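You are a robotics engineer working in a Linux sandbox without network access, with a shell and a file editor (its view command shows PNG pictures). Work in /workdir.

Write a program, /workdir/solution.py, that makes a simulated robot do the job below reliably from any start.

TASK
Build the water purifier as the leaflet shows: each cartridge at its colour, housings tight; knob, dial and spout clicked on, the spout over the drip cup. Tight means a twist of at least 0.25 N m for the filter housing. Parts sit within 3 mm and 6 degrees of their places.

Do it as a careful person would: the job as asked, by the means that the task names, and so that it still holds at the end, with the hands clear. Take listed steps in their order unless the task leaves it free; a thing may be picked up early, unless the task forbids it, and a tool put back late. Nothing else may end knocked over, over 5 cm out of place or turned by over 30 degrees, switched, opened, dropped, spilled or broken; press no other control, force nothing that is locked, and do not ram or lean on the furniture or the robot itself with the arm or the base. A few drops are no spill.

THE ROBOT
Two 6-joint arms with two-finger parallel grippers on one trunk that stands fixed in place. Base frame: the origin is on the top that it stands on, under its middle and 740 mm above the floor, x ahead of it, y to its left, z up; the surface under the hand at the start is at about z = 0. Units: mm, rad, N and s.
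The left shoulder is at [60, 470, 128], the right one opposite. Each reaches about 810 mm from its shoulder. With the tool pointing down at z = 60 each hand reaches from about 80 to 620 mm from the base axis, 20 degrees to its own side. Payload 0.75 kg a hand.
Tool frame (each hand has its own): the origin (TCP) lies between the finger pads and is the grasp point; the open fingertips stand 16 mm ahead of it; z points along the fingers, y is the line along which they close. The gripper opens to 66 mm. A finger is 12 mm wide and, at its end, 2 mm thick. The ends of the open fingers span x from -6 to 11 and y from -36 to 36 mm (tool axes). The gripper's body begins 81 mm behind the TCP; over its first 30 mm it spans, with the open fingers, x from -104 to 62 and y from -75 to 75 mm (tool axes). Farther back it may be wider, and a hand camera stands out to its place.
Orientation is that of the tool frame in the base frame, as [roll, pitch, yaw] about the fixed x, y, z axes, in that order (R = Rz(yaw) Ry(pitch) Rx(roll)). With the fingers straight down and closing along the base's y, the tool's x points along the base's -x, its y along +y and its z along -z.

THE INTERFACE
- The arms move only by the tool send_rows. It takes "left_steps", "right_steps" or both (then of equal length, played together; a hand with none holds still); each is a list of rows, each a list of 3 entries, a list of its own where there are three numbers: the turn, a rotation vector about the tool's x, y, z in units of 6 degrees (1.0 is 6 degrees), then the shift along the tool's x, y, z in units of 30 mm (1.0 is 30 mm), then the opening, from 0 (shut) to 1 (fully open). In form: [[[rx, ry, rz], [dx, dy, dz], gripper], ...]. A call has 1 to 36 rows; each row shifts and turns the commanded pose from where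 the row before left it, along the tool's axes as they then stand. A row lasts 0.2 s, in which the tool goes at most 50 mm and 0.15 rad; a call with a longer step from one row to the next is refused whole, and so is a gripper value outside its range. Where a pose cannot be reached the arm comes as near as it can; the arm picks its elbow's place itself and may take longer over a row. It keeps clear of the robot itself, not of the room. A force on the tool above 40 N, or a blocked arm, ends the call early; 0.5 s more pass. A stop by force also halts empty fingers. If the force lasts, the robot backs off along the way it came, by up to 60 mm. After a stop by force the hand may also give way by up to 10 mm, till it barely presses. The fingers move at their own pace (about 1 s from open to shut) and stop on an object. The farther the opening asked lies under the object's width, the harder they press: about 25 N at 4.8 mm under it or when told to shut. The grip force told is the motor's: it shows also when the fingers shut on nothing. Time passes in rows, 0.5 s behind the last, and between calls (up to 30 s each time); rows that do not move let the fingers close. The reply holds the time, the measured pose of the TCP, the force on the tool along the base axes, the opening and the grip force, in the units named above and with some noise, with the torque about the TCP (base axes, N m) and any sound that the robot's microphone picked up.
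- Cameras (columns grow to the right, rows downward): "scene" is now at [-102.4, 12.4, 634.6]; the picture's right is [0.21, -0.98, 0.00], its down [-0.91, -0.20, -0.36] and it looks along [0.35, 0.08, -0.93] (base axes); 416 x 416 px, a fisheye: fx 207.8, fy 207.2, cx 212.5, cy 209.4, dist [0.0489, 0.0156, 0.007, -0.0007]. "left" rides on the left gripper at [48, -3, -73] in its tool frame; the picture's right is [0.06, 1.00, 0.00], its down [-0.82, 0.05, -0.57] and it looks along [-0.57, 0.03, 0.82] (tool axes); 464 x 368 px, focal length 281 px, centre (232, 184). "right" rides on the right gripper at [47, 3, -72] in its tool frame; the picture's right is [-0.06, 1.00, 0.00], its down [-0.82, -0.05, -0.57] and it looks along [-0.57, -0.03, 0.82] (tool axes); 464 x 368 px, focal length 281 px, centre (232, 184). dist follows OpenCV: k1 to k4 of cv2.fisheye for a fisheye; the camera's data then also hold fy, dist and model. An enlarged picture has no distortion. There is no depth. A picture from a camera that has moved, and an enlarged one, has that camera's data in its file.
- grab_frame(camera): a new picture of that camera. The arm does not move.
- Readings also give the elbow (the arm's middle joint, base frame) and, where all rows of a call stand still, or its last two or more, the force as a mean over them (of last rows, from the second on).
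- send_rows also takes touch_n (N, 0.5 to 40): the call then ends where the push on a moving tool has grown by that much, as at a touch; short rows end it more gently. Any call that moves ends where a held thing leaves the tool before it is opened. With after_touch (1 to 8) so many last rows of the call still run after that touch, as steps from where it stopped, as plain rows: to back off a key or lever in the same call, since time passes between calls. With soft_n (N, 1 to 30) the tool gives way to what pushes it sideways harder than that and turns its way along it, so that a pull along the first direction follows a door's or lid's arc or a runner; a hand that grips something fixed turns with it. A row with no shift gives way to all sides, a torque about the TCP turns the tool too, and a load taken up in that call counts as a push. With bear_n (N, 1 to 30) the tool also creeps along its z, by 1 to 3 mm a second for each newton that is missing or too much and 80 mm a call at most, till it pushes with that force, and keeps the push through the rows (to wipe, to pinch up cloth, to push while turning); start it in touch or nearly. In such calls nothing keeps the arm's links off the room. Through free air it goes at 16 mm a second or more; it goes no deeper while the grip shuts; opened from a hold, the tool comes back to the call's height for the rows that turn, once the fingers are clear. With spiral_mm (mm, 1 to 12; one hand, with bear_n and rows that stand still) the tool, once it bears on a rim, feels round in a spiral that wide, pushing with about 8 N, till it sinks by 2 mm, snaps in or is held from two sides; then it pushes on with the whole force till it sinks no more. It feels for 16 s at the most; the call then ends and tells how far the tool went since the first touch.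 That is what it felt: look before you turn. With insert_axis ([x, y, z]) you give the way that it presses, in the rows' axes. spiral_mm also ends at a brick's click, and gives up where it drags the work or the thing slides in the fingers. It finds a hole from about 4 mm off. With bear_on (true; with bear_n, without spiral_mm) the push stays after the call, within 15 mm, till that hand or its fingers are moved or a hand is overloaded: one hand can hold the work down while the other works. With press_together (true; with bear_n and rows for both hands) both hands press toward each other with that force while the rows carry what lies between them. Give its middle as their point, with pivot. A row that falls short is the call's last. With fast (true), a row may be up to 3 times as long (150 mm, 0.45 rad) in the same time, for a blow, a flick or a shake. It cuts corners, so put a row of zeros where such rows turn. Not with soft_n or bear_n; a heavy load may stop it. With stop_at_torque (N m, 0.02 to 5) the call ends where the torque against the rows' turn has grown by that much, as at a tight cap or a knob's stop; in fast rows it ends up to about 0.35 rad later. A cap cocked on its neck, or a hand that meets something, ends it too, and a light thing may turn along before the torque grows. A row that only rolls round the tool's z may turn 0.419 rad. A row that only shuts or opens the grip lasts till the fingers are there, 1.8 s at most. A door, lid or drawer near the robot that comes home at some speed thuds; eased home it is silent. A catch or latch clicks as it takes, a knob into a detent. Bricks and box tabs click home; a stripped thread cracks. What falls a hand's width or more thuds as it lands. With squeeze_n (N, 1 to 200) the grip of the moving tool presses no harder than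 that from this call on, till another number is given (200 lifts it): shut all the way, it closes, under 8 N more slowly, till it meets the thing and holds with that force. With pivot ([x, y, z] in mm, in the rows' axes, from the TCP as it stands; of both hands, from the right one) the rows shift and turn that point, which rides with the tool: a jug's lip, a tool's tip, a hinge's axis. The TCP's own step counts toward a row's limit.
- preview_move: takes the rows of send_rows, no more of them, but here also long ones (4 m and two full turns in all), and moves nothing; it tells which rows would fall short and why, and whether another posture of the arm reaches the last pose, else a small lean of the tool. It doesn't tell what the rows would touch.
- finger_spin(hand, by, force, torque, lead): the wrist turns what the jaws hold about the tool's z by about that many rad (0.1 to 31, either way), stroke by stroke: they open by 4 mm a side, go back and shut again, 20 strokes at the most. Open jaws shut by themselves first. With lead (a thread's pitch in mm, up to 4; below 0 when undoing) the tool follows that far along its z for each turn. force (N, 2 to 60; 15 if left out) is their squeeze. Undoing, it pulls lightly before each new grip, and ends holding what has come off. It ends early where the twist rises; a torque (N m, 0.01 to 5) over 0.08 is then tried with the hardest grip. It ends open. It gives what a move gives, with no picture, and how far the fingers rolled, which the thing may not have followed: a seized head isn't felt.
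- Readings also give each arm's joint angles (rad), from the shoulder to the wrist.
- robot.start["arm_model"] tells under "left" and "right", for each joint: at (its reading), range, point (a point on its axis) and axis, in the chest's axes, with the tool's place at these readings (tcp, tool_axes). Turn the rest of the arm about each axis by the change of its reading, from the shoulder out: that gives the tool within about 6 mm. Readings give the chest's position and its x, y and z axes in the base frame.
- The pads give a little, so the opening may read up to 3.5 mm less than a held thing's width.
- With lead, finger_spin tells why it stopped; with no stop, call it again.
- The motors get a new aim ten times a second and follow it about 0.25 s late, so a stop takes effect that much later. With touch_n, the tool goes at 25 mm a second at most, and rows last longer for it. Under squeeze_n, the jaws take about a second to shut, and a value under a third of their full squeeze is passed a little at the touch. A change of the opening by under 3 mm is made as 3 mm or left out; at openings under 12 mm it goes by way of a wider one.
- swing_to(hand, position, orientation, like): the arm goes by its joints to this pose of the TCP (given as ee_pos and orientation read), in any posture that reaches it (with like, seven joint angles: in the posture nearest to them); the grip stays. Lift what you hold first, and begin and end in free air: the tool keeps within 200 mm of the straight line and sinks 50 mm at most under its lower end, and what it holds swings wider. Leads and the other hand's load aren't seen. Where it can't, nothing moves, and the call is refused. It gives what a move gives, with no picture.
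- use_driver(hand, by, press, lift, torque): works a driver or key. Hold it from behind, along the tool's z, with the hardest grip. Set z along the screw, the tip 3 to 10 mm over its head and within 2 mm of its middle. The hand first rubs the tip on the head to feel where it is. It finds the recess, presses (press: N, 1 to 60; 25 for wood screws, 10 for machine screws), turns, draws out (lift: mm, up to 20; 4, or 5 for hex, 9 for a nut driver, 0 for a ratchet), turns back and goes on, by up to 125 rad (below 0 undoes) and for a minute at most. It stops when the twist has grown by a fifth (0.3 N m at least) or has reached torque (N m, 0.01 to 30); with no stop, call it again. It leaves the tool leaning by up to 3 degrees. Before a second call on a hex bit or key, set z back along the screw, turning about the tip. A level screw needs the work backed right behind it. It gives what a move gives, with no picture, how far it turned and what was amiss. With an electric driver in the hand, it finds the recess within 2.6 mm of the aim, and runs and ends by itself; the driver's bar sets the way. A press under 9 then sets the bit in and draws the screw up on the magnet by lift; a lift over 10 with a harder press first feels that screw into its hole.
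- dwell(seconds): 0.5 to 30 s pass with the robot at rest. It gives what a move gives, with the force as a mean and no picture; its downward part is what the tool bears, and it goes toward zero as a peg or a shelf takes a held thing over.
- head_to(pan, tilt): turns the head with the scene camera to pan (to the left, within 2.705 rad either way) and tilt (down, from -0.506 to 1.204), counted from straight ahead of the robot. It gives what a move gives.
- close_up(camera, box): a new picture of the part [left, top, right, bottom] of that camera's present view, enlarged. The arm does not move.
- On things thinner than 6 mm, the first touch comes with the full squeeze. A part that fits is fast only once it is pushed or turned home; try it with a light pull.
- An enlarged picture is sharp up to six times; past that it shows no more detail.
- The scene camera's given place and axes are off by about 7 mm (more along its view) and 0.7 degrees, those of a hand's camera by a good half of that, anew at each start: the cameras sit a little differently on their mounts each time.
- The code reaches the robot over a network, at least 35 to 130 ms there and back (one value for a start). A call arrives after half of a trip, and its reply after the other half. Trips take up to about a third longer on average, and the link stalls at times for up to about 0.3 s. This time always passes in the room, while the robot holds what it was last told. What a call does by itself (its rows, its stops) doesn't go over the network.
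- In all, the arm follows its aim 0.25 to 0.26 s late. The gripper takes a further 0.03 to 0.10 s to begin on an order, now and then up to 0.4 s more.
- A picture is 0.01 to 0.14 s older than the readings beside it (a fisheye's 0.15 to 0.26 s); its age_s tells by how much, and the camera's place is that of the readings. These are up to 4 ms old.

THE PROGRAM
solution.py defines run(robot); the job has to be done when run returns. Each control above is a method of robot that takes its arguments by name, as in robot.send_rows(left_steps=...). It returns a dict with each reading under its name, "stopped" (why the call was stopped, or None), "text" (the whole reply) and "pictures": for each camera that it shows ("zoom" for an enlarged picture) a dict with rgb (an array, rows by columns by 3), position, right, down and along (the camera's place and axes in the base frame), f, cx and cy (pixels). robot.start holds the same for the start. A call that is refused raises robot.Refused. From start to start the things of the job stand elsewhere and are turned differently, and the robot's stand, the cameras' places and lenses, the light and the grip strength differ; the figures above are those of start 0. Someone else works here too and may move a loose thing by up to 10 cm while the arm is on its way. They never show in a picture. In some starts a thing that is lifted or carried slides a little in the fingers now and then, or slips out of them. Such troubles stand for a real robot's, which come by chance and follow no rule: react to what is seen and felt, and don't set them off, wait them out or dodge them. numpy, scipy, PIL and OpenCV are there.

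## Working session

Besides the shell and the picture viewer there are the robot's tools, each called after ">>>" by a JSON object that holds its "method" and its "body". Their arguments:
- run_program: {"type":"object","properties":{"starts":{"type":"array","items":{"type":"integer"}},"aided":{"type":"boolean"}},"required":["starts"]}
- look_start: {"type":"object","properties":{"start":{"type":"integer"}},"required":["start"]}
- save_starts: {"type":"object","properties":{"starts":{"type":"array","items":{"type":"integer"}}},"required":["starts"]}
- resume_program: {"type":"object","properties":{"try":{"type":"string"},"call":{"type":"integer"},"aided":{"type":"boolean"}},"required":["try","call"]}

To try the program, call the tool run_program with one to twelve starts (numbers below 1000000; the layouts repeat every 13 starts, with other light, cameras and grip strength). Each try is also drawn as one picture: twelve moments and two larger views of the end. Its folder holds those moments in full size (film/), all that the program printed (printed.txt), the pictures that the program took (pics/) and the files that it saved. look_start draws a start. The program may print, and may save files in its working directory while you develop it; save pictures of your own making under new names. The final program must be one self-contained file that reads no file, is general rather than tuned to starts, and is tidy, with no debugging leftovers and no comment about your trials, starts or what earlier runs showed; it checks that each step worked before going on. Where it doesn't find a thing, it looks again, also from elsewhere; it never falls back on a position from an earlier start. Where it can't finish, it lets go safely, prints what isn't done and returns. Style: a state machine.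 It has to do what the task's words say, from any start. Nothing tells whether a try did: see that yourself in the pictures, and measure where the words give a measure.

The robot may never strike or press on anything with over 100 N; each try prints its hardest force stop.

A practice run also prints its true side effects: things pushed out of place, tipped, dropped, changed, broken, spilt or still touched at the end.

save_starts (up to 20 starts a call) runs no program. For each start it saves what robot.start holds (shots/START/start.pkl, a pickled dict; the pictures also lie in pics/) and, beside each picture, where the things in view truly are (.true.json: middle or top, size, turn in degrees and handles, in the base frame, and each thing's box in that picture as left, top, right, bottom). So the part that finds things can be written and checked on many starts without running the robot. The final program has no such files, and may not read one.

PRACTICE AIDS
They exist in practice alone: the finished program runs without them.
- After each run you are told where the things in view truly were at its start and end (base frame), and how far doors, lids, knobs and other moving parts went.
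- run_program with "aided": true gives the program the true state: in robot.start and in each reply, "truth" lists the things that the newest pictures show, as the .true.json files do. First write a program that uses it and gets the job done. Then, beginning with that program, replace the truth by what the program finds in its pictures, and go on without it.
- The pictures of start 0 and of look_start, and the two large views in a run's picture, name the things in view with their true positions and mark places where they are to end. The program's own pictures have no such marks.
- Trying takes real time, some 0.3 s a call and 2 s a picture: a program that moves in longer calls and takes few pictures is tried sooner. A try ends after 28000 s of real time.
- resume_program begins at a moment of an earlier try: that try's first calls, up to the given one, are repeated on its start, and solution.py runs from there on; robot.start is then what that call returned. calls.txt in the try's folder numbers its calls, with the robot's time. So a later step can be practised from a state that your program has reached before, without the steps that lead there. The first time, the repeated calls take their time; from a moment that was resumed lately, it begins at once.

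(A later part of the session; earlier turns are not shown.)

```bash
cd /workdir/dev; cat src/30_vision.py src/40_arm.py
```

```text
# ------------------------------------------------------------------ vision

def look_up(image, pixels):
    """Bilinear samples of an image at pixel positions of any shape."""
    flat = (pixels.reshape(-1, 2) - 0.5).astype(np.float32)
    padded = np.resize(flat, (-(-len(flat) // 1024), 1024, 2)) if len(flat) else np.zeros((1, 1, 2), np.float32)
    values = cv2.remap(image, padded, None, cv2.INTER_LINEAR, borderMode=cv2.BORDER_CONSTANT)
    return values.reshape((-1,) + image.shape[2:])[:len(flat)].reshape(pixels.shape[:-1] + image.shape[2:])


def blurred(image, sigma):
    return cv2.GaussianBlur(image, (0, 0), sigma)


class View:
    """A pinhole picture, the pose of its camera and a mask of the pixels that show the room."""

    def __init__(self, rgb, f, centre, pose, free=None):
        self.rgb = np.asarray(rgb, np.float32)
        self.f, self.centre, self.pose = f, np.array(centre, float), pose
        self.free = np.ones(self.rgb.shape[:2], np.float32) if free is None else free
        self.free[:3], self.free[-3:], self.free[:, :3], self.free[:, -3:] = 0, 0, 0, 0
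        self.cache = {}

    @property
    def eye(self):
        return self.pose[:3, 3]

    def project(self, points):
        c = (points - self.eye) @ self.pose[:3, :3]
        depth = np.maximum(c[..., 2], 1.0)
        return self.centre + self.f * c[..., :2] / depth[..., None], depth

    def rays(self, pixels):
        flat = (pixels - self.centre) / self.f
        return np.concatenate([flat, np.ones_like(flat[..., :1])], -1) @ self.pose[:3, :3].T

    def shows(self, points):
        return look_up(self.free, self.project(points)[0]) > 0.99

    def cover(self, points, margin):
        """Masks the outline of the points out."""
        pixels = np.clip(self.project(points)[0], -2e4, 2e4)
        hull = cv2.convexHull(pixels.astype(np.int32))
        cv2.fillConvexPoly(self.free, hull, 0)
        cv2.polylines(self.free, [hull], True, 0, 2 * int(margin) + 1)
        self.cache = {}

    def slopes(self, sigma):
        """Per pixel: the colour gradient's energy, its doubled direction (two values),
        the brightness gradient (two values), the brightness, and the energy of mere grain."""
        if sigma not in self.cache:
            soft = blurred(self.rgb, sigma)
            gx, gy = (cv2.Sobel(soft, -1, 1 - i, i, scale=1 / 8) for i in (0, 1))
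            xx, yy, xy = (gx * gx).mean(2), (gy * gy).mean(2), (gx * gy).mean(2)
            grain = 5 * np.percentile((xx + yy)[self.free > 0][::7], 35) + (0.35 / sigma) ** 2
            self.cache[sigma] = (np.dstack([xx + yy, xx - yy, 2 * xy]) * self.free[..., None],
                                 np.dstack([gx.mean(2), gy.mean(2), soft.mean(2)]), grain)
        return self.cache[sigma]

    def directions(self, sigma):
        """Per pixel, whatever the contrast: the edge's doubled and its signed direction."""
        if (sigma, 0) not in self.cache:
            energy, bright, grain = self.slopes(sigma)
            scale = energy[..., :1] + grain
            self.cache[sigma, 0] = np.dstack([energy[..., 1:] / scale,
                                              bright[..., :2] / np.sqrt(scale) * self.free[..., None]])
        return self.cache[sigma, 0]


def in_picture(view, poses, edges):
    """Pixels, depths and unit normals (out of the dark side) of a shape's edges at one or more poses."""
    relative = inverse(view.pose) @ poses
    axes = np.swapaxes(relative[..., :3, :3], -1, -2).astype(np.float32)
    points = edges[:, :3].astype(np.float32) @ axes + relative[..., None, :3, 3].astype(np.float32)
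    depth = np.maximum(points[..., 2:], 1.0)
    flat = points[..., :2] / depth
    along, out = (edges[:, i:i + 3].astype(np.float32) @ axes for i in (3, 6))
    along, out = along[..., :2] - flat * along[..., 2:], out[..., :2] - flat * out[..., 2:]
    normal = unit(np.stack([along[..., 1], -along[..., 0]], -1))
    normal *= np.where((normal * out).sum(-1, keepdims=True) < 0, -1, 1)
    return view.centre + view.f * flat, depth[..., 0], normal


def doubled(normal):
    return np.stack([normal[..., 0] ** 2 - normal[..., 1] ** 2, 2 * normal[..., 0] * normal[..., 1]], -1)


def agreement(view, shape, poses, sigma, count):
    """How well the picture's edges run along the shape's, for many poses at once (at most 1)."""
    poses = poses.copy()
    eyes = np.einsum("nji,nj->ni", poses[:, :3, :3], view.eye - poses[:, :3, 3])
    if shape.round:
        poses[:, :3, :3] = poses[:, :3, :3] @ turn(2, np.arctan2(eyes[:, 1], eyes[:, 0]))
        eyes = np.stack([np.hypot(eyes[:, 0], eyes[:, 1]), 0 * eyes[:, 0], eyes[:, 2]], 1)
    keys = np.round(unit(eyes) * 5).astype(int) @ (1, 16, 256)
    scores = np.zeros(len(poses))
    for key in np.unique(keys):
        members = np.flatnonzero(keys == key)
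        edges = shape.edges(eyes[members].mean(0))
        edges = edges[edges[:, 10] != DARK_LINE]
        shares = np.cumsum(edges[:, 9]) / edges[:, 9].sum()
        edges = edges[np.searchsorted(shares, (np.arange(count) + 0.5) / count)]
        for some in np.array_split(members, 1 + len(members) * count // 200000):
            pixels, _, normal = in_picture(view, poses[some], edges)
            found = look_up(view.directions(sigma), pixels)
            score = (found[..., :2] * doubled(normal)).sum(-1)
            wrong_way = (edges[:, 10] == DARK_INSIDE) & ((found[..., 2:] * normal).sum(-1) < 0)
            scores[some] = np.where(wrong_way, 0, np.maximum(score, -0.2)).mean(1)
    return scores


def best_poses(view, shape, poses, sigma, wanted, apart):
    """The few poses out of many that agree best with the picture, each unlike the better ones."""
    if len(poses) > 3000:
        rough = agreement(view, shape, poses, sigma, 20)
        poses = poses[np.argsort(-rough)[:max(3000, len(poses) // 25)]]
    if not len(poses):
        return []
    poses = poses[np.argsort(-agreement(view, shape, poses, sigma, 100))]
    marks = poses[:, :3, 3:] + poses[:, :3, :3] @ np.diag([0.0 if shape.round else 60.0, 0.0, 60.0])
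    chosen, left = [], np.ones(len(poses), bool)
    while left.any() and len(chosen) < wanted:
        i = np.argmax(left)
        chosen.append(poses[i])
        left &= np.linalg.norm(marks - marks[i], axis=1).max(1) > apart
    return chosen


@dataclass
class Fit:
    """A shape's pose, the share of its visible edges that were found there, the share of its
    edges that is visible, and the information matrix of a step from that pose."""
    pose: np.ndarray
    found: float = 0.0
    visible: float = 0.0
    information: np.ndarray = field(default_factory=lambda: np.zeros((6, 6)))


def edge_candidates(view, edges, pixels, normal, reach):
    """For each edge point: the offsets (px) along its normal of the best few edges, and their strengths."""
    energy, bright, grain = view.slopes(1.0)
    step = 0.5 if reach < 8 else 1.0
    offsets = span(reach + 1, step)
    line = pixels[:, None] + offsets[:, None] * normal[:, None]
    found, shade = look_up(energy, line), look_up(bright, line)
    aligned = (found[..., 1:] * doubled(normal)[:, None]).sum(-1)
    height = np.sqrt(np.maximum(found[..., 0] + aligned, 0) / 2)
    strength = np.maximum(aligned, 0) / (found[..., 0] + grain)
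    rising = (shade[..., :2] * normal[:, None]).sum(-1) > 0
    strength[(edges[:, 10:] == DARK_INSIDE) & ~rising] = 0
    thin = edges[:, 10] == DARK_LINE
    height[thin] = -shade[thin, :, 2]
    k = int(2 / step)
    dip = np.roll(shade[thin, :, 2], k, 1) + np.roll(shade[thin, :, 2], -k, 1) - 2 * shade[thin, :, 2]
    strength[thin] = np.maximum(dip, 0) ** 2 / (dip ** 2 + 16 * grain)
    before, here, after = height[:, :-2], height[:, 1:-1], height[:, 2:]
    places = offsets[1:-1] + step * 0.5 * (after - before) / np.maximum(2 * here - before - after, 1e-6)
    strength = (strength[:, 1:-1] * ((here > before) & (here >= after))) ** 2
    contrast = np.where(thin[:, None], 1.0, here) * (strength > 0)
    strength *= (contrast / np.maximum(contrast.max(1, keepdims=True), 1e-6)) ** 0.3
    best = np.argsort(-strength, 1)[:, :5]
    strength = np.take_along_axis(strength, best, 1)
    return np.take_along_axis(places, best, 1) * (strength > 0), strength


def fit_shape(views, shape, pose, spread, reach, blockers=(), expected=None, axes=np.eye(3)):
    """Moves a shape till its edges lie on those of the pictures.

    spread: how far it may turn (three angles) and shift (three lengths) from the expected pose,
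    about and along the given axes. reach: how far off its edges may be at first, in mm."""
    expected = pose if expected is None else expected
    both = np.kron(np.eye(2), axes)
    prior = both @ np.diag(1 / np.square(spread)) @ both.T
    result = Fit(pose)
    for reach in [reach * 0.55 ** i for i in range(int(np.log(max(reach, 0.6) / 0.6) / 0.6) + 1)] + [0.0]:
        measured, total = [], 0.0
        for view in views:
            edges = shape.edges(carry(inverse(pose), view.eye))
            total += edges[:, 9].sum()
            edges = edges[view.shows(carry(pose, edges[:, :3]))]
            for solid in blockers:
                edges = edges[~solid.hides(carry(pose, edges[:, :3]), view.eye, 1.5)]
            if len(edges) < 6:
                continue
            pixels, depth, normal = in_picture(view, pose, edges)
            scale = view.f / np.median(depth)
            width = np.clip(reach * scale / 2, max(0.8, 0.15 * scale), 25)
            places, strength = edge_candidates(view, edges, pixels, normal, 2.5 * width)
            measured.append((view, edges, pixels, normal, places, strength, width, np.hypot(1.0, 0.2 * scale)))
        if not measured:
            return Fit(pose)
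        for _ in range(4):
            information, pull, found, visible = np.zeros((6, 6)), np.zeros(6), 0.0, 0.0
            for view, edges, pixels, normal, places, strength, width, noise in measured:
                points = carry(pose, edges[:, :3])
                now, depth = view.project(points)
                misses = places - ((now - pixels) * normal).sum(1, keepdims=True)
                belief = strength * np.exp(-0.5 * (misses / width) ** 2)
                sure = belief.sum(1) / (belief.sum(1) + 0.15)
                miss = (belief * misses).sum(1) / (belief.sum(1) + 1e-9)
                lean = -((now - view.centre) * normal).sum(1, keepdims=True)
                slope = np.hstack([normal * view.f, lean]) / depth[:, None] @ view.pose[:3, :3].T
                jacobian = np.hstack([np.cross(points - pose[:3, 3], slope), slope])
                weighted = jacobian.T * (edges[:, 9] * sure / max(noise, width / 2) ** 2)
                information += weighted @ jacobian
                pull += weighted @ miss
                found += edges[:, 9] @ np.minimum(belief.max(1) / 0.5, 1)
                visible += edges[:, 9].sum()
            pose = nudged(pose, np.linalg.solve(information + prior, pull + prior @ step_between(pose, expected)))
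        result = Fit(pose, found / visible, visible / total, information)
    return result


# -------------------------------------------------------------------- arms

UPPER_ARM, ELBOW_BEND = np.hypot(300, 59.55), np.arctan2(59.55, 300)
FOREARM, HAND = 300.0, 199.7
FULL_OPENING = 66.0
WAIST_LIMIT = 1.34  # farther inward the shoulder meets the trunk
TOOL_IN_LINK = np.array([[0.0, 0, 1], [0, 1, 0], [-1, 0, 0]])
POINTING_DOWN = np.diag([-1.0, 1, -1])
PINCH = np.array([3.0, 0.0, 16.0])  # the middle between the fingertips, in the tool's frame


class Trouble(Exception):
    """A step did not work; the state machine decides what to try next."""


def tool_axes(bearing, lean):
    """Fingers level with each other, pointing down and leaning toward the bearing."""
    return turn(2, bearing) @ turn(1, -np.asarray(lean, float)) @ POINTING_DOWN


def hand_points(opening):
    """Points on the hand's surface in the tool's frame; the fingers come first."""
    fingers = []
    for z, back, front, inner, outer in ((16, -2, 8.5, 0, 2), (6, -6, 11, 0.5, 6.5), (-6, -10, 14, 1, 11),
                                         (-20, -15, 18, 2, 16), (-34, -21, 22, 3, 21), (-48, -26, 27, 3, 24),
                                         (-64, -22, 22, 3, 24)):
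        fingers += [(x, side * (opening / 2 + y), z) for side in (-1, 1) for x in (back, (back + front) / 2, front)
                    for y in (inner, outer)]
    bar = grid((-21, 1, 23), np.linspace(-75, 75, 9), (-72, -102))
    camera = grid((26, 42, 62), (-9, 9), (-71, -92))
    block = [(x, y, z) for x, z in ((-36, -80), (-62, -103), (-78, -96), (-95, -89), (-113, -118), (-72, -137))
             for y in (-22, 0, 22)]
    wrist = [(33 * np.cos(a), 33 * np.sin(a), z) for z in (-125, -160, -195, -225) for a in np.arange(6) * 60 * DEG]
    return np.concatenate([fingers, bar, camera, block, wrist])


class Arm:
    """One arm with its camera. Joints and poses are the true ones unless named as read or aimed."""

    def __init__(self, rig, side):
        self.rig, self.side = rig, side
        start = rig.reading
        model = start["arm_model"][side]
        self.sign = np.sign(model["axis"][0][2])
        self.shoulder = self.told_shoulder = np.add(model["point"][1], start["chest position"])
        self.limits = np.delete(model["range"], 2, 0)
        self.limits[0] = np.clip(self.limits[0], -2.0, WAIST_LIMIT)
        self.offsets = np.zeros(6)
        picture = start["pictures"][side]
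        self.told_mount = inverse(self.read_pose) @ camera_pose(picture)
        self.mount = self.told_mount
        self.focal = picture["f"]
        self.size = np.array(picture["rgb"].shape[1::-1])
        self.jaw = 1.0
        self.aim = self.read_joints
        self.aim_known = False
        self.bias, self.play = np.zeros((2, 6))

    # kinematics

    def links(self, q):
        """The elbow, the wrist and the tool's pose."""
        q = np.moveaxis(np.asarray(q, float), -1, 0)
        waist = turn(2, self.sign * q[0])
        elbow = self.shoulder + (waist @ turn(1, q[1] + ELBOW_BEND))[..., 2] * UPPER_ARM
        forearm = waist @ turn(1, q[1] + q[2] - np.pi / 2)
        wrist = elbow + forearm[..., 0] * FOREARM
        hand = forearm @ turn(0, self.sign * q[3]) @ turn(1, q[4]) @ turn(0, self.sign * q[5])
        return elbow, wrist, pose_of(hand @ TOOL_IN_LINK, wrist + hand[..., 0] * HAND)

    def forward(self, q):
        return self.links(q)[2]

    def told(self, q):
        """The tool's pose as the robot reckons it from read joints."""
        return shifted(self.forward(q), self.told_shoulder - self.shoulder)

    def solve(self, pose):
        """Joints for tool poses, and how much room (rad) they leave to every limit; below 0: out of reach."""
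        d = pose[..., :3, 3] - pose[..., :3, 2] * HAND - self.shoulder
        reach = np.linalg.norm(d, axis=-1)
        waist = np.arctan2(d[..., 1], d[..., 0])
        raised = np.arccos(np.clip((UPPER_ARM ** 2 + reach ** 2 - FOREARM ** 2) / (2 * UPPER_ARM * reach), -1, 1))
        bent = np.arccos(np.clip((reach ** 2 - UPPER_ARM ** 2 - FOREARM ** 2) / (2 * UPPER_ARM * FOREARM), -1, 1))
        shoulder = np.arctan2(np.hypot(d[..., 0], d[..., 1]), d[..., 2]) - raised - ELBOW_BEND
        elbow = bent + ELBOW_BEND
        forearm = turn(2, waist) @ turn(1, shoulder + elbow - np.pi / 2)
        m = np.swapaxes(forearm, -1, -2) @ pose[..., :3, :3] @ TOOL_IN_LINK.T
        q = np.stack([self.sign * waist, shoulder, elbow, self.sign * np.arctan2(m[..., 1, 0], -m[..., 2, 0]),
                      np.arccos(np.clip(m[..., 0, 0], -1, 1)), self.sign * np.arctan2(m[..., 0, 1], m[..., 0, 2])], -1)
        read = q - self.offsets
        room = np.minimum(read - self.limits[:, 0], self.limits[:, 1] - read).min(-1) - 0.04
        return q, np.min([room, bent - 0.2, np.minimum(q, read)[..., 4] - 0.2, 2.4 - np.abs(q[..., 3])], 0)

    def joint_step(self, q, pose, target):
        """The small change of joints that moves the tool from the pose to the target."""
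        scale = np.array([150, 150, 150, 1, 1, 1])
        here = self.forward(q)
        slopes = np.stack([step_between(here, t) for t in self.forward(q + 1e-5 * np.eye(6))], 1) * 1e5
        slopes *= scale[:, None]
        return np.linalg.solve(slopes.T @ slopes + 100 * np.eye(6), slopes.T @ (step_between(pose, target) * scale))

    # readings

    def reads(self, name):
        return self.rig.reading[f"{self.side}_{name}"]

    @property
    def read_pose(self):
        return pose_of(Rotation.from_euler("xyz", self.reads("orientation")).as_matrix(), self.reads("ee_pos"))

    @property
    def read_joints(self):
        q = np.delete(self.reads("joint angles"), 2)
        return q + self.joint_step(q, self.told(q), self.read_pose)

    @property
    def joints(self):
        return self.read_joints + self.offsets

    @property
    def pose(self):
        return self.forward(self.joints)

    @property
    def opening(self):
        return self.reads("grip_width")

    # motion

    def lag(self, q, way):
        """How far the aim must lead joints that move in the given ways, against weight and friction."""
        elbow, wrist, _ = self.links(q)
        lever = np.linalg.norm(wrist[..., :2] - self.shoulder[:2], axis=-1)[..., None] / 1000
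        sag = np.array([0, 2, -9, 0, -1, 0]) + lever * np.array([0, -42, 0, 0, 0, 0])
        friction = np.array([4, 4, 6, 2, 1.5, 2.5]) + lever * np.array([0, 14, 0, 0, 0, 0])
        return (sag + friction * way) / 1000 + self.bias + self.play * way

    def send(self, rows, **options):
        """Plays rows. Returns why they were stopped, or None."""
        self.rig.take(self.rig.robot.send_rows(**{f"{self.side}_steps": rows}, **options))
        reply = self.rig.reading
        return reply["stopped"] or ("out of reach" if "out of reach" in reply["text"] else None)

    def rest(self):
        """Aims the joints afresh at where they stand, after a call that left the aim unknown."""
        self.aim = self.read_joints
        aim = self.aim + self.lag(self.aim, 0)
        pose = self.told(aim)
        try:
            self.rig.take(self.rig.robot.swing_to(
                hand=self.side, position=pose[:3, 3].tolist(), like=np.insert(aim, 2, 0).tolist(),
                orientation=Rotation.from_matrix(pose[:3, :3]).as_euler("xyz").tolist()))
            self.aim, self.aim_known = aim, True
        except self.rig.robot.Refused:
            self.aim_known = False

    def press(self, force, seconds=1.6, **options):
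        """Bears straight down."""
        rows = [[[0, 0, 0], [0, 0, 0], self.jaw]] * int(seconds / 0.2)
        stopped = self.send(rows, bear_n=force, insert_axis=(-UP @ self.pose[:3, :3]).tolist(), **options)
        self.rest()
        return stopped

    def follow(self, path, learn=True, **options):
        """Plays a path of joints, one row each, and lets the joints rest at its end.
        Returns why it was stopped, or None."""
        last, way, aims = self.read_joints, np.zeros(6), [self.aim]
        for q in np.asarray(path) - self.offsets:
            moves = np.abs(q - last) > 7e-4
            way, last = np.where(moves, np.sign(q - last), way), np.where(moves, q, last)
            aims.append(last + self.lag(last, way))
        aims += [aims[-1]] * 2 + [last + self.lag(last, 0)]
        rows = []
        poses = self.forward(aims)
        for before, after in zip(poses, poses[1:]):
            step = step_between(np.eye(4), inverse(before) @ after)
            parts = int(max(np.linalg.norm(step[:3]) / 0.145, np.linalg.norm(step[3:]) / 48)) + 1
            for i in range(parts):
                shift = rotation(-step[:3] * i / parts) @ step[3:] / parts
                rows.append([(step[:3] / parts / (6 * DEG)).tolist(), (shift / 30).tolist(), self.jaw])
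        for some in np.array_split(np.arange(len(rows)), -(-len(rows) // 36)):
            stopped = self.send([rows[i] for i in some], **options)
            if stopped:
                self.rest()
                return stopped
        self.aim = aims[-1]
        note(self, last, way)  #dev
        if learn:
            miss = np.clip(last - self.read_joints, -0.008, 0.008) * np.abs(way)
            self.bias += 0.4 * miss
            self.play = np.clip(self.play + 0.2 * miss * way, -0.002, 0.005)
        return None

    def line(self, target, speed):
        """Joints along the straight way to a tool pose, a row's travel apart."""
        start = self.pose
        step = step_between(start, target)
        count = int(max(np.linalg.norm(step[3:]) / (speed * 0.2), np.linalg.norm(step[:3]) / 0.08)) + 1
        path, room = self.solve(nudged(start, np.arange(1, count + 1)[:, None] / count * step))
        if room.min() < -0.17 or np.abs(np.diff([self.joints, *path], axis=0)).max() > 0.8:
            raise Trouble("a straight move leaves the arm's reach")
        return path

    def glide(self, target, speed=80, **options):
        stopped = self.follow(self.line(target, speed), **options)
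        if stopped:
            raise Trouble(f"the {self.side} arm was stopped: {stopped}")

    def settle(self, target, within, point=PINCH, upright=1.0, tries=8):
        """Works against the joints' friction till a point of the tool is where the target has it.
        upright tells how much a miss in height counts."""
        for _ in range(tries + 1):
            q = self.joints
            miss = carry(target, point) - carry(self.pose, point)
            askew = np.linalg.norm(step_between(self.pose, target)[:3]) > 0.015
            if np.linalg.norm(miss * (1, 1, upright)) < within and not askew or _ == tries:
                return np.linalg.norm(miss)
            step = self.joint_step(q, self.pose, target)
            if not askew:
                slopes = (self.forward(q + 1e-5 * np.eye(6)[:3]) - self.forward(q))[:, :3] @ np.r_[point, 1] * 1e5
                step = np.r_[np.linalg.solve(slopes @ slopes.T + 400 * np.eye(3), slopes @ miss), 0, 0, 0]
                step[np.abs(step) < 8e-4] = 0
            stopped = self.follow([q + step])
            if stopped:
                raise Trouble(f"the {self.side} arm was stopped: {stopped}")

    def travel(self, corners):
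        """Runs through a list of joints, easing in and out."""
        corners = np.array(corners)
        dense = np.concatenate([np.linspace(a, b, 25, endpoint=False) for a, b in zip(corners, corners[1:])]
                               + [corners[-1:]])
        poses = self.forward(dense)
        shift = np.linalg.norm(np.diff(poses[:, :3, 3], axis=0), axis=1) / 42
        spin = Rotation.from_matrix(np.swapaxes(poses[:-1, :3, :3], 1, 2) @ poses[1:, :3, :3]).magnitude() / 0.13
        clock = np.r_[0, np.cumsum(np.max([shift, spin, np.abs(np.diff(dense, axis=0)).max(1) / 0.17], 0))]
        pace = np.ones(int(clock[-1]) + 3)
        pace[[0, -1]], pace[[1, -2]] = 0.3, np.minimum(pace[[1, -2]], 0.7)
        ticks = np.cumsum(pace) / pace.sum() * clock[-1]
        stopped = self.follow(np.stack([np.interp(ticks, clock, joint) for joint in dense.T], 1))
        if stopped:
            raise Trouble(f"the {self.side} arm was stopped: {stopped}")

    def set_jaw(self, opening, squeeze=200):
        self.jaw = float(np.clip(opening / FULL_OPENING, 0, 1))
        self.send([[[0, 0, 0], [0, 0, 0], self.jaw]], squeeze_n=squeeze)

    # pictures

    def look(self, around=None, zoom=1.0):
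        """A picture of the hand camera with the fingers masked; enlarged around a point if asked."""
        if around is None or zoom <= 1:
            picture = self.rig.robot.grab_frame(camera=self.side)["pictures"][self.side]
        else:
            c = carry(inverse(self.pose @ self.mount), around)
            half = self.size / 2 / zoom
            middle = np.clip(self.size / 2 + self.focal * c[:2] / max(c[2], 1), half, self.size - half)
            window = np.round(np.r_[middle - half, middle + half]).astype(int).tolist()
            picture = self.rig.robot.close_up(camera=self.side, box=window)["pictures"]["zoom"]
        read = camera_pose(picture) @ inverse(self.told_mount)
        self.rig.take({f"{self.side}_ee_pos": read[:3, 3],
                       f"{self.side}_orientation": Rotation.from_matrix(read[:3, :3]).as_euler("xyz")})
        pose = self.pose
        view = View(picture["rgb"], picture["f"], (picture["cx"], picture["cy"]), pose @ self.mount)
        for hull in Fingers(self.opening).hulls():
            view.cover(carry(pose, hull), 3 + view.f / 140)
        return view


def camera_pose(picture):
    axes = np.stack([picture["right"], picture["down"], picture["along"]], 1)
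    return pose_of(Rotation.from_matrix(axes).as_matrix(), picture["position"])


class Rig:
    """The robot and its newest readings."""

    def __init__(self, robot):
        self.robot = robot
        self.reading = dict(robot.start)
        self.sounds = []
        self.arms = [Arm(self, side) for side in ("left", "right")]

    def take(self, reply):
        self.reading.update(reply)
        for line in reply.get("text", "").splitlines():
            if line.startswith("heard:"):
                self.sounds += line[6:].replace(",", " ").split()
```

```bash
cd /workdir/dev; cat src/50_planning.py src/55_bench.py
```

```text
# ---------------------------------------------------------------- planning

TIP_POINTS, FINGER_POINTS = 24, 84  # so many of the hand's points lie on the fingertips and on the fingers
BACK_OFF = 60.0  # along the fingers, before a grasp and after a release
HOVER = 10.0  # under a part that waits over its place
LIFT = 25.0  # off the table
HOOK_TILT = 7 * DEG


def clearance(points, solids, limit=26.0):
    """The least distance of each set of points (..., n, 3) from the solids, up to the limit."""
    flat = points.reshape(-1, 3)
    least = np.full(len(flat), float(limit))
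    x, y, z = np.ascontiguousarray(flat.T, np.float32)
    for solid in solids:
        reach = np.abs(solid.pose[:3, :3]) @ np.r_[solid.half[:1], solid.half[-2:]] + limit
        low, high = np.float32([solid.pose[:3, 3] - reach, solid.pose[:3, 3] + reach])
        near = np.flatnonzero((z < high[2]) & (x > low[0]) & (x < high[0]) & (y > low[1]) & (y < high[1]))
        if len(near):
            least[near] = np.minimum(least[near], solid.distance(flat[near]))
    return least.reshape(points.shape[:-1]).min(-1)


def surface_points(shape):
    """Points over the outside of a shape's cylinders."""
    points = []
    for solid in shape.solids:
        radius, half = solid.half
        rings = grid(np.arange(10) * 36 * DEG, np.linspace(-half, half, 2 + int(half / 10)))
        points.append(carry(solid.pose, np.c_[radius * np.cos(rings[:, 0]), radius * np.sin(rings[:, 0]), rings[:, 1]]))
    return np.concatenate(points)


def spread_over(poses, points):
    return points @ np.swapaxes(poses[..., :3, :3], -1, -2) + poses[..., None, :3, 3]


def arm_clearance(arm, q, points, solids, limit=26.0):
    """Room of the hand's points and of the arm's links from the solids and the table."""
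    elbow, wrist, tool = arm.links(q)
    hand = spread_over(tool, points)
    links = elbow[..., None, :] + np.linspace(0, 1, 8)[:, None] * (wrist - elbow)[..., None, :]
    return np.min([clearance(hand, solids, limit), hand[..., 2].min(-1), clearance(links, solids, limit + 38) - 38], 0)


def plan_path(arm, goal, points, solids, margin=35.0):
    """Corners of a way through joint space that keeps a margin, except near its own ends."""
    start = arm.joints
    ends = np.array([start, goal])
    end_room = arm_clearance(arm, ends, points, solids, margin + 5)
    end_points = spread_over(arm.forward(ends), points[::12])
    random = np.random.default_rng(0)

    def is_free(a, b):
        q = np.linspace(a, b, 3 + int(np.abs(b - a) @ (45, 45, 30, 16, 16, 9)))
        spots = spread_over(arm.forward(q), points[::12])
        gone = np.linalg.norm(spots[:, None] - end_points, axis=-1).max(-1)
        needed = np.minimum(margin, (end_room - 3 + 0.25 * np.maximum(gone - 20, 0)).min(1))
        return np.all(arm_clearance(arm, q, points, solids, margin + 5) >= needed)

    def raised(q, up, back):
        pose = arm.forward(q)
        inward = unit((arm.shoulder - pose[:3, 3]) * (1, 1, 0))
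        lifted, room = arm.solve(shifted(pose, up * UP + back * inward))
        return lifted if room > 0 and np.abs(lifted - q).max() < 1.2 else q - np.array([0, up / 520, 0, 0, 0, 0])

    if is_free(start, goal):
        return [start, goal]
    lifts = [(0, 0), (50, 0), (100, 0), (100, 50), (160, 0), (170, 70), (240, 50), (300, 100)]
    exits = [[(up, q) for up, back in lifts for q in [raised(end, up, back)] if not up or is_free(end, q)]
             for end in ends]
    for _, a, b in sorted(((i + j, a, b) for i, a in exits[0] for j, b in exits[1]), key=lambda way: way[0]):
        if is_free(a, b):
            return [start, a, b, goal]
    trees = [[[end, q] for _, q in found] for end, found in zip(ends, exits)]
    for attempt in range(500):
        grown, other = trees[attempt % 2], trees[1 - attempt % 2]
        branch = grown[random.integers(len(grown))]
        q = branch[-1] + random.normal((0, -0.1, 0, 0, 0, 0), (0.15, 0.15, 0.2, 0.2, 0.25, 0.4))
        if arm.solve(arm.forward(q))[1] < 0 or q[4] < 0.2 or not is_free(branch[-1], q):
            continue
        grown.append(branch + [q])
        for far in sorted(other, key=lambda way: way[-1][1])[:2]:
            if is_free(q, far[-1]):
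                way = grown[-1] + far[::-1]
                return way[::-1] if attempt % 2 else way
    if margin > 12:
        return plan_path(arm, goal, points, solids, margin / 2)
    raise Trouble("no free way for the arm")


def spread_for(kind, letting_go=False):
    """The opening with which the fingers come to a part or leave it."""
    return min(kind.width + (10 if kind.wall or letting_go else 20), FULL_OPENING)


def pinches(kind, hold):
    """Tool poses in a part's own frame for one way to take it, and their leans."""
    slim = hold.past == 0
    leans = np.array([0, 8, 16, 24, 31, 37, 43, 48] + ([] if slim else [56, 65, 75, 85, 95])) * DEG
    bearings, leans, aside = grid(np.arange(hold.sides) * 2 * np.pi / hold.sides, np.r_[leans, -leans[1:]],
                                  np.unique([-kind.wall, kind.wall])).T
    axes = tool_axes(bearings, leans)
    pads = PINCH - hold.past * UP + slim * 2.75 * np.sign(leans)[:, None] * X_AXIS + aside[:, None] * Y_AXIS
    heights = hold.height + slim * 2.5 * np.abs(np.sin(leans))
    return pose_of(axes, heights[:, None] * UP - (axes @ pads[..., None])[..., 0]), np.abs(leans)


@cache
def grasps_of(kind):
    """The tool poses in a part's own frame that keep the hand clear of the part, and what each costs."""
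    found, solids = [], kind.shape.solids
    for hold in kind.holds:
        grasps, leans = pinches(kind, hold)
        fits = clearance(spread_over(grasps, hand_points(kind.width)[FINGER_POINTS:]), solids) > 8
        if kind is SWAN_NECK:
            for distance in np.arange(0, BACK_OFF, 8):
                fits &= clearance(spread_over(backed(grasps, distance), hand_points(spread_for(kind))), solids) > 6
            flat = np.abs(grasps[:, 1, 1]) > 0.99
            for opening in (kind.width, kind.width + 12):
                fits &= flat | (clearance(spread_over(grasps, hand_points(opening)), solids[2:]) > 8)
        found.append((grasps[fits], hold.cost + (3.0 if kind.wall else 0.6) * leans[fits]))
    return [np.concatenate(column) for column in zip(*found)]


def backed(tool, distance=BACK_OFF):
    return shifted(tool, -distance * tool[..., :3, 2])


def stance_quality(arm, tools, rise, opening, solids):
    """How well the arm can stand at tool poses, come to them along the fingers and rise from
    them: from 0 to 2, or minus infinity if it cannot."""
    ways = np.stack([tools, backed(tools), shifted(tools, rise * UP), backed(tools, BACK_OFF / 2),
                     shifted(tools, rise / 2 * UP)], 1)
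    q, room = arm.solve(ways)
    room = room.min(1)
    able = (room > 0) & (np.ptp(q, axis=1).max(1) < 1.0)
    quality = np.full(len(tools), -np.inf)
    if able.any():
        points = hand_points(opening)
        tips = spread_over(shifted(tools[able], 6 * UP), points[:TIP_POINTS])
        tips = np.minimum(clearance(tips, solids), tips[..., 2].min(-1))
        rest = arm_clearance(arm, q[able], points[TIP_POINTS:], solids).min(1)
        twist = np.abs(q[able, 0, 3]) * 0.15 + np.abs(q[able, 0, 5]) * 0.05 + np.abs(tools[able, 2, 1])
        quality[able] = np.where((tips > 4) & (rest > 5),
                                 np.minimum(room[able] / 0.3, 1) ** 0.5 + np.minimum(rest / 25, 1) - twist, -np.inf)
    return quality


def hooked(grasps, tilt):
    """Grasps of a ring, turned about its held wall so that its free side dips."""
    wall = (grasps @ np.r_[PINCH, 1])[..., :3] * (1, 1, 0)
    axes = rotation(np.cross(unit(wall), UP) * tilt)
    return pose_of(axes, wall - (axes @ wall[..., None])[..., 0]) @ grasps


# ------------------------------------------------------------------- bench

SPIN_STEP = 7.5 * DEG  # between the tool's poses along a screwing stroke
PITCH = 4.0
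LOOSE = 62.0  # the opening at which the fingers go back round a housing
DETOUR = 0.4  # the merit that a stop on the way costs


def alike(shape, pose):
    """The poses that look the same and do as well as this one."""
    if shape in (RING, CARTRIDGE):
        return [pose, pose @ pose_of(turn(0, np.pi), UP * shape.height)][:1 if pose[2, 2] > 0.9 else 2]
    return [pose]


@dataclass
class Move:
    """One carrying of a part: the hand, the tool's poses at both ends, and where the part goes."""
    arm: Arm
    take: np.ndarray
    put: np.ndarray
    merit: float
    goal: np.ndarray = None
    final: bool = False


class Bench:
    """What is known of the table and of the things on it."""

    def __init__(self, arms, base):
        self.arms, self.base = arms, base
        self.parts = leaflet_steps()
        self.stands = {}  # the poses of the rings' board and of the spout's block
        self.fixtures = [box((-150, -50, 0), (25, 50, 700)), cylinder(62, 0, 20)]
        self.fixtures += [cylinder(118, 0, 20, arm.told_shoulder[:2]) for arm in arms]
        self.fixtures += [cylinder(70, 0, 160, arm.told_shoulder[:2]) for arm in arms]

    def solids(self, *without):
        solids = [solid.placed(pose) for shape, pose in [(BASE, self.base), *self.stands.items()]
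                  for solid in shape.solids]
        return solids + self.fixtures + [solid for part in self.parts
                                         if part.pose is not None and part not in without for solid in part.solids]

    def floor(self, spots):
        """The height of the top on which a thing would lie at each of the spots."""
        heights = np.zeros(len(spots))
        for shape, pose, height in ((BASE, self.base, DECK), (RING_BOARD, self.stands.get(RING_BOARD), RIBS)):
            if pose is not None:
                heights[(np.abs((spots - pose[:2, 3]) @ pose[:2, :2]) < shape.half).all(1)] = height
        return heights

    def move_base(self, base):
        for part in self.parts:
            if part.home:
                part.pose = base @ inverse(self.base) @ part.pose
        self.base = base

    def entry(self, part, pose):
        """How far a part at this pose has to rise to come off what it sits on."""
        seats = [(self.base @ other.seat)[:3, 3] - pose[:3, 3] for other in self.parts if other.kind is part.kind]
        heights = [seat[2] + part.kind.entry for seat in seats if np.linalg.norm(seat[:2]) < 12]
        if part.kind is SWAN_NECK and pose[2, 2] > 0.9:
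            heights.append(PEG_TOP - pose[2, 3])
        return max(heights + [0.0])

    def supply(self, part):
        """The loose parts whose places are known and that would do for this one; itself if it blocks its seat."""
        if part.pose is not None and self.entry(part, part.pose):
            return [part]
        return [other for other in self.parts if other.kind is part.kind and other.colour is part.colour
                and not other.home and other.pose is not None]

    def stances(self, arm, part, pose, grasps, letting_go):
        """For each grasp of a part at a pose: the best tool pose and its quality."""
        entry, spins = self.entry(part, pose), np.eye(4)[None]
        if part.kind.shape.round:
            spins = pose_of(turn(2, np.arctan2(pose[2, 1], pose[2, 0]) + np.arange(0, 360, 6) * DEG))
        ways = [grasps, hooked(grasps, HOOK_TILT)] if part.kind.wall and entry else [grasps]
        tools = pose @ spins @ np.array(ways)[:, :, None]
        quality = stance_quality(arm, tools.reshape(-1, 4, 4), max(entry + HOVER, LIFT),
                                 spread_for(part.kind, letting_go), self.solids(part)).reshape(tools.shape[:3]).min(0)
        return tools[0, np.arange(len(grasps)), quality.argmax(1)], quality.max(1)

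    def options(self, part, pose, letting_go=False):
        return [self.stances(arm, part, pose, grasps_of(part.kind)[0], letting_go) for arm in self.arms]

    def best_move(self, kind, takes, puts):
        moves = []
        for arm, (take, a), (put, b) in zip(self.arms, takes, puts):
            merit = np.minimum(a, b) + 0.2 * np.maximum(a, b) - grasps_of(kind)[1]
            i = merit.argmax()
            moves.append(Move(arm, take[i], put[i], merit[i]))
        return max(moves, key=lambda move: move.merit)

    def free_spots(self, part):
        """Poses in which the part could stand on the table for a change of hand or of grasp."""
        spots = grid(np.arange(190, 520, 20.0), np.arange(-460, 461, 20.0))
        column = np.concatenate([np.repeat(spots[:, None], 2, 1), np.tile([[[5], [60]]], (len(spots), 1, 1))], -1)
        room = clearance(column, self.solids(part), 110) - part.kind.shape.radius
        chosen = []
        for i in np.argsort(np.abs(spots[:, 1]) / 8 - room):
            if room[i] > 22 and all(np.linalg.norm(spots[i] - other) > 75 for other in chosen):
                chosen.append(spots[i])
        turns = [0] if part.kind.shape.round else np.arange(0, 360, 60) * DEG
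        return [pose_of(turn(2, angle), (*spot, 0)) for spot in chosen[:14] for angle in turns]

    def stops(self, part):
        """Where a part can wait on its way. The spout cannot stand, but it can swivel loosely on its stub."""
        if part.kind is not SWAN_NECK:
            return self.free_spots(part)
        return [self.base @ part.seat @ pose_of(turn(2, angle * DEG), 3 * UP) for angle in range(-45, 226, 15)]

    def plan(self, part):
        """The next carrying of a part: to its seat if a hand can do that well, else to a stop on the best way."""
        kind, seat = part.kind, self.base @ part.seat
        sources = [(other, pose, self.options(other, pose))
                   for other in self.supply(part) for pose in alike(kind.shape, other.pose)]
        goals, puts, onward = [seat], [self.options(part, shifted(seat, UP * kind.drop), True)], np.array([np.inf])
        if max(self.best_move(kind, takes, puts[0]).merit for _, _, takes in sources) < 0.8:
            goals += self.stops(part)
            puts += [self.options(part, stop) for stop in goals[1:]]
            merits = np.array([[self.best_move(kind, a, b).merit for b in puts] for a in puts[1:]])
            onward = np.r_[np.inf, np.full(len(merits), -np.inf)]
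            for _ in range(3 * bool(len(merits))):
                onward[1:] = (np.minimum(merits, onward) - DETOUR * (np.arange(len(goals)) > 0)).max(1)
        ways = [(min(move.merit, onward[i]) - DETOUR * (i > 0), move, i, other, pose)
                for other, pose, takes in sources for i, there in enumerate(puts)
                for move in [self.best_move(kind, takes, there)]]
        merit, move, i, other, pose = max(ways, key=lambda way: way[0] + 0.01 * max(way[1].merit, -9))
        if merit == -np.inf:
            raise Trouble(f"no hand can bring the {part.name} to its place")
        other.pose, other.tumbled, part.tumbled = part.pose, part.tumbled, other.tumbled
        part.pose, move.goal, move.final = pose, goals[i], i == 0
        return move

    def adapt(self, move, part, grip):
        """Fits the end of a move to how the part sits in the fingers. Returns whether that can be done."""
        pose = shifted(move.goal, UP * part.kind.drop * move.final)
        (put,), (move.merit,) = self.stances(move.arm, part, pose, inverse(grip)[None], letting_go=True)
        if move.merit > -np.inf:
            move.put = put
        return move.merit > -np.inf or angle_between(move.put[:3, :3] @ grip[:3, 2], pose[:3, 2]) < 5 * DEG

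    def plan_rest(self, part, arm, grip):
        """A way to stand a part that a hand holds on the table."""
        moves = [Move(arm, arm.pose, arm.pose, 0.0, spot) for spot in self.stops(part)]
        moves = [move for move in moves if self.adapt(move, part, grip) and move.merit > -np.inf]
        if not moves:
            raise Trouble(f"there is no place to set the {part.name} down")
        return max(moves, key=lambda move: move.merit - np.linalg.norm(move.put[:3, 3] - arm.pose[:3, 3]) / 500)

    def plan_press(self, part, seat):
        """A way to set both fingertips on a cocked ring, one of them on its high side."""
        across = np.arctan2(*part.pose[1::-1, 2]) + np.pi / 2
        sides, off, leans = grid((0, np.pi), span(0.6, 0.1), span(0.6, 0.1)).T
        axes = tool_axes(across + sides + off, leans)
        tools = pose_of(axes, seat[:3, 3] + UP * RING.height - axes @ PINCH)
        moves = []
        for arm in self.arms:
            merit = stance_quality(arm, tools, LIFT, FULL_OPENING, self.solids(part)) - np.abs(off) - np.abs(leans)
            moves.append(Move(arm, tools[merit.argmax()], tools[merit.argmax()], merit.max(), seat, True))
        move = max(moves, key=lambda move: move.merit)
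        if move.merit == -np.inf:
            raise Trouble(f"no hand can press the {part.name} down")
        return move

    def plan_stroke(self, part):
        """The hand and the row of tool poses that turn a housing farthest, as upright as they can."""
        seat = self.base @ part.seat
        solids = self.solids(part)
        top = seat[:3, 3] + UP * (BOWL.drop + HOUSING.height)
        bearings = -np.arange(0, 4 * np.pi, SPIN_STEP)
        points = hand_points(LOOSE)
        ways = []
        for lean, depth in grid(np.array([0, 4, -4, 8, -8, 13, -13, 20, -20]) * DEG, (14, 26, 38, 50, 60)):
            tools = pose_of(tool_axes(bearings, lean), top - depth * UP)
            for arm in self.arms:
                q, room = arm.solve(tools)
                able = (room > 0) & (np.abs(q[:, 5] - arm.offsets[5]) < 2.9)
                if not able.any():
                    continue
                able &= arm_clearance(arm, arm.solve(shifted(tools, -BOWL.drop * UP))[0], points, solids) > 5
                able &= clearance(spread_over(tools, points[FINGER_POINTS:]),
                                  [cylinder(27, 0, top[2], top[:2])]) > 7
                joined = able[:-1] & able[1:] & (np.abs(np.diff(q, axis=0)).max(1) < 0.4)
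                enters = arm.solve(shifted(tools, UP * (depth + 25)))[1] > -0.1
                for first in np.flatnonzero(able[:len(tools) // 2]):
                    count = np.argmin(np.r_[joined[first:first + 36], False])
                    merit = np.log(count + 0.01) - 5 * abs(lean) - depth / 80 + min(room[first], 0.2)
                    ways.append((merit, arm, tools[first:first + count + 1]))
        merit, arm, stroke = max(ways, key=lambda way: way[0], default=(0, None, []))
        if len(stroke) < 5:
            raise Trouble(f"no hand can turn the {part.name}")
        return arm, stroke
```

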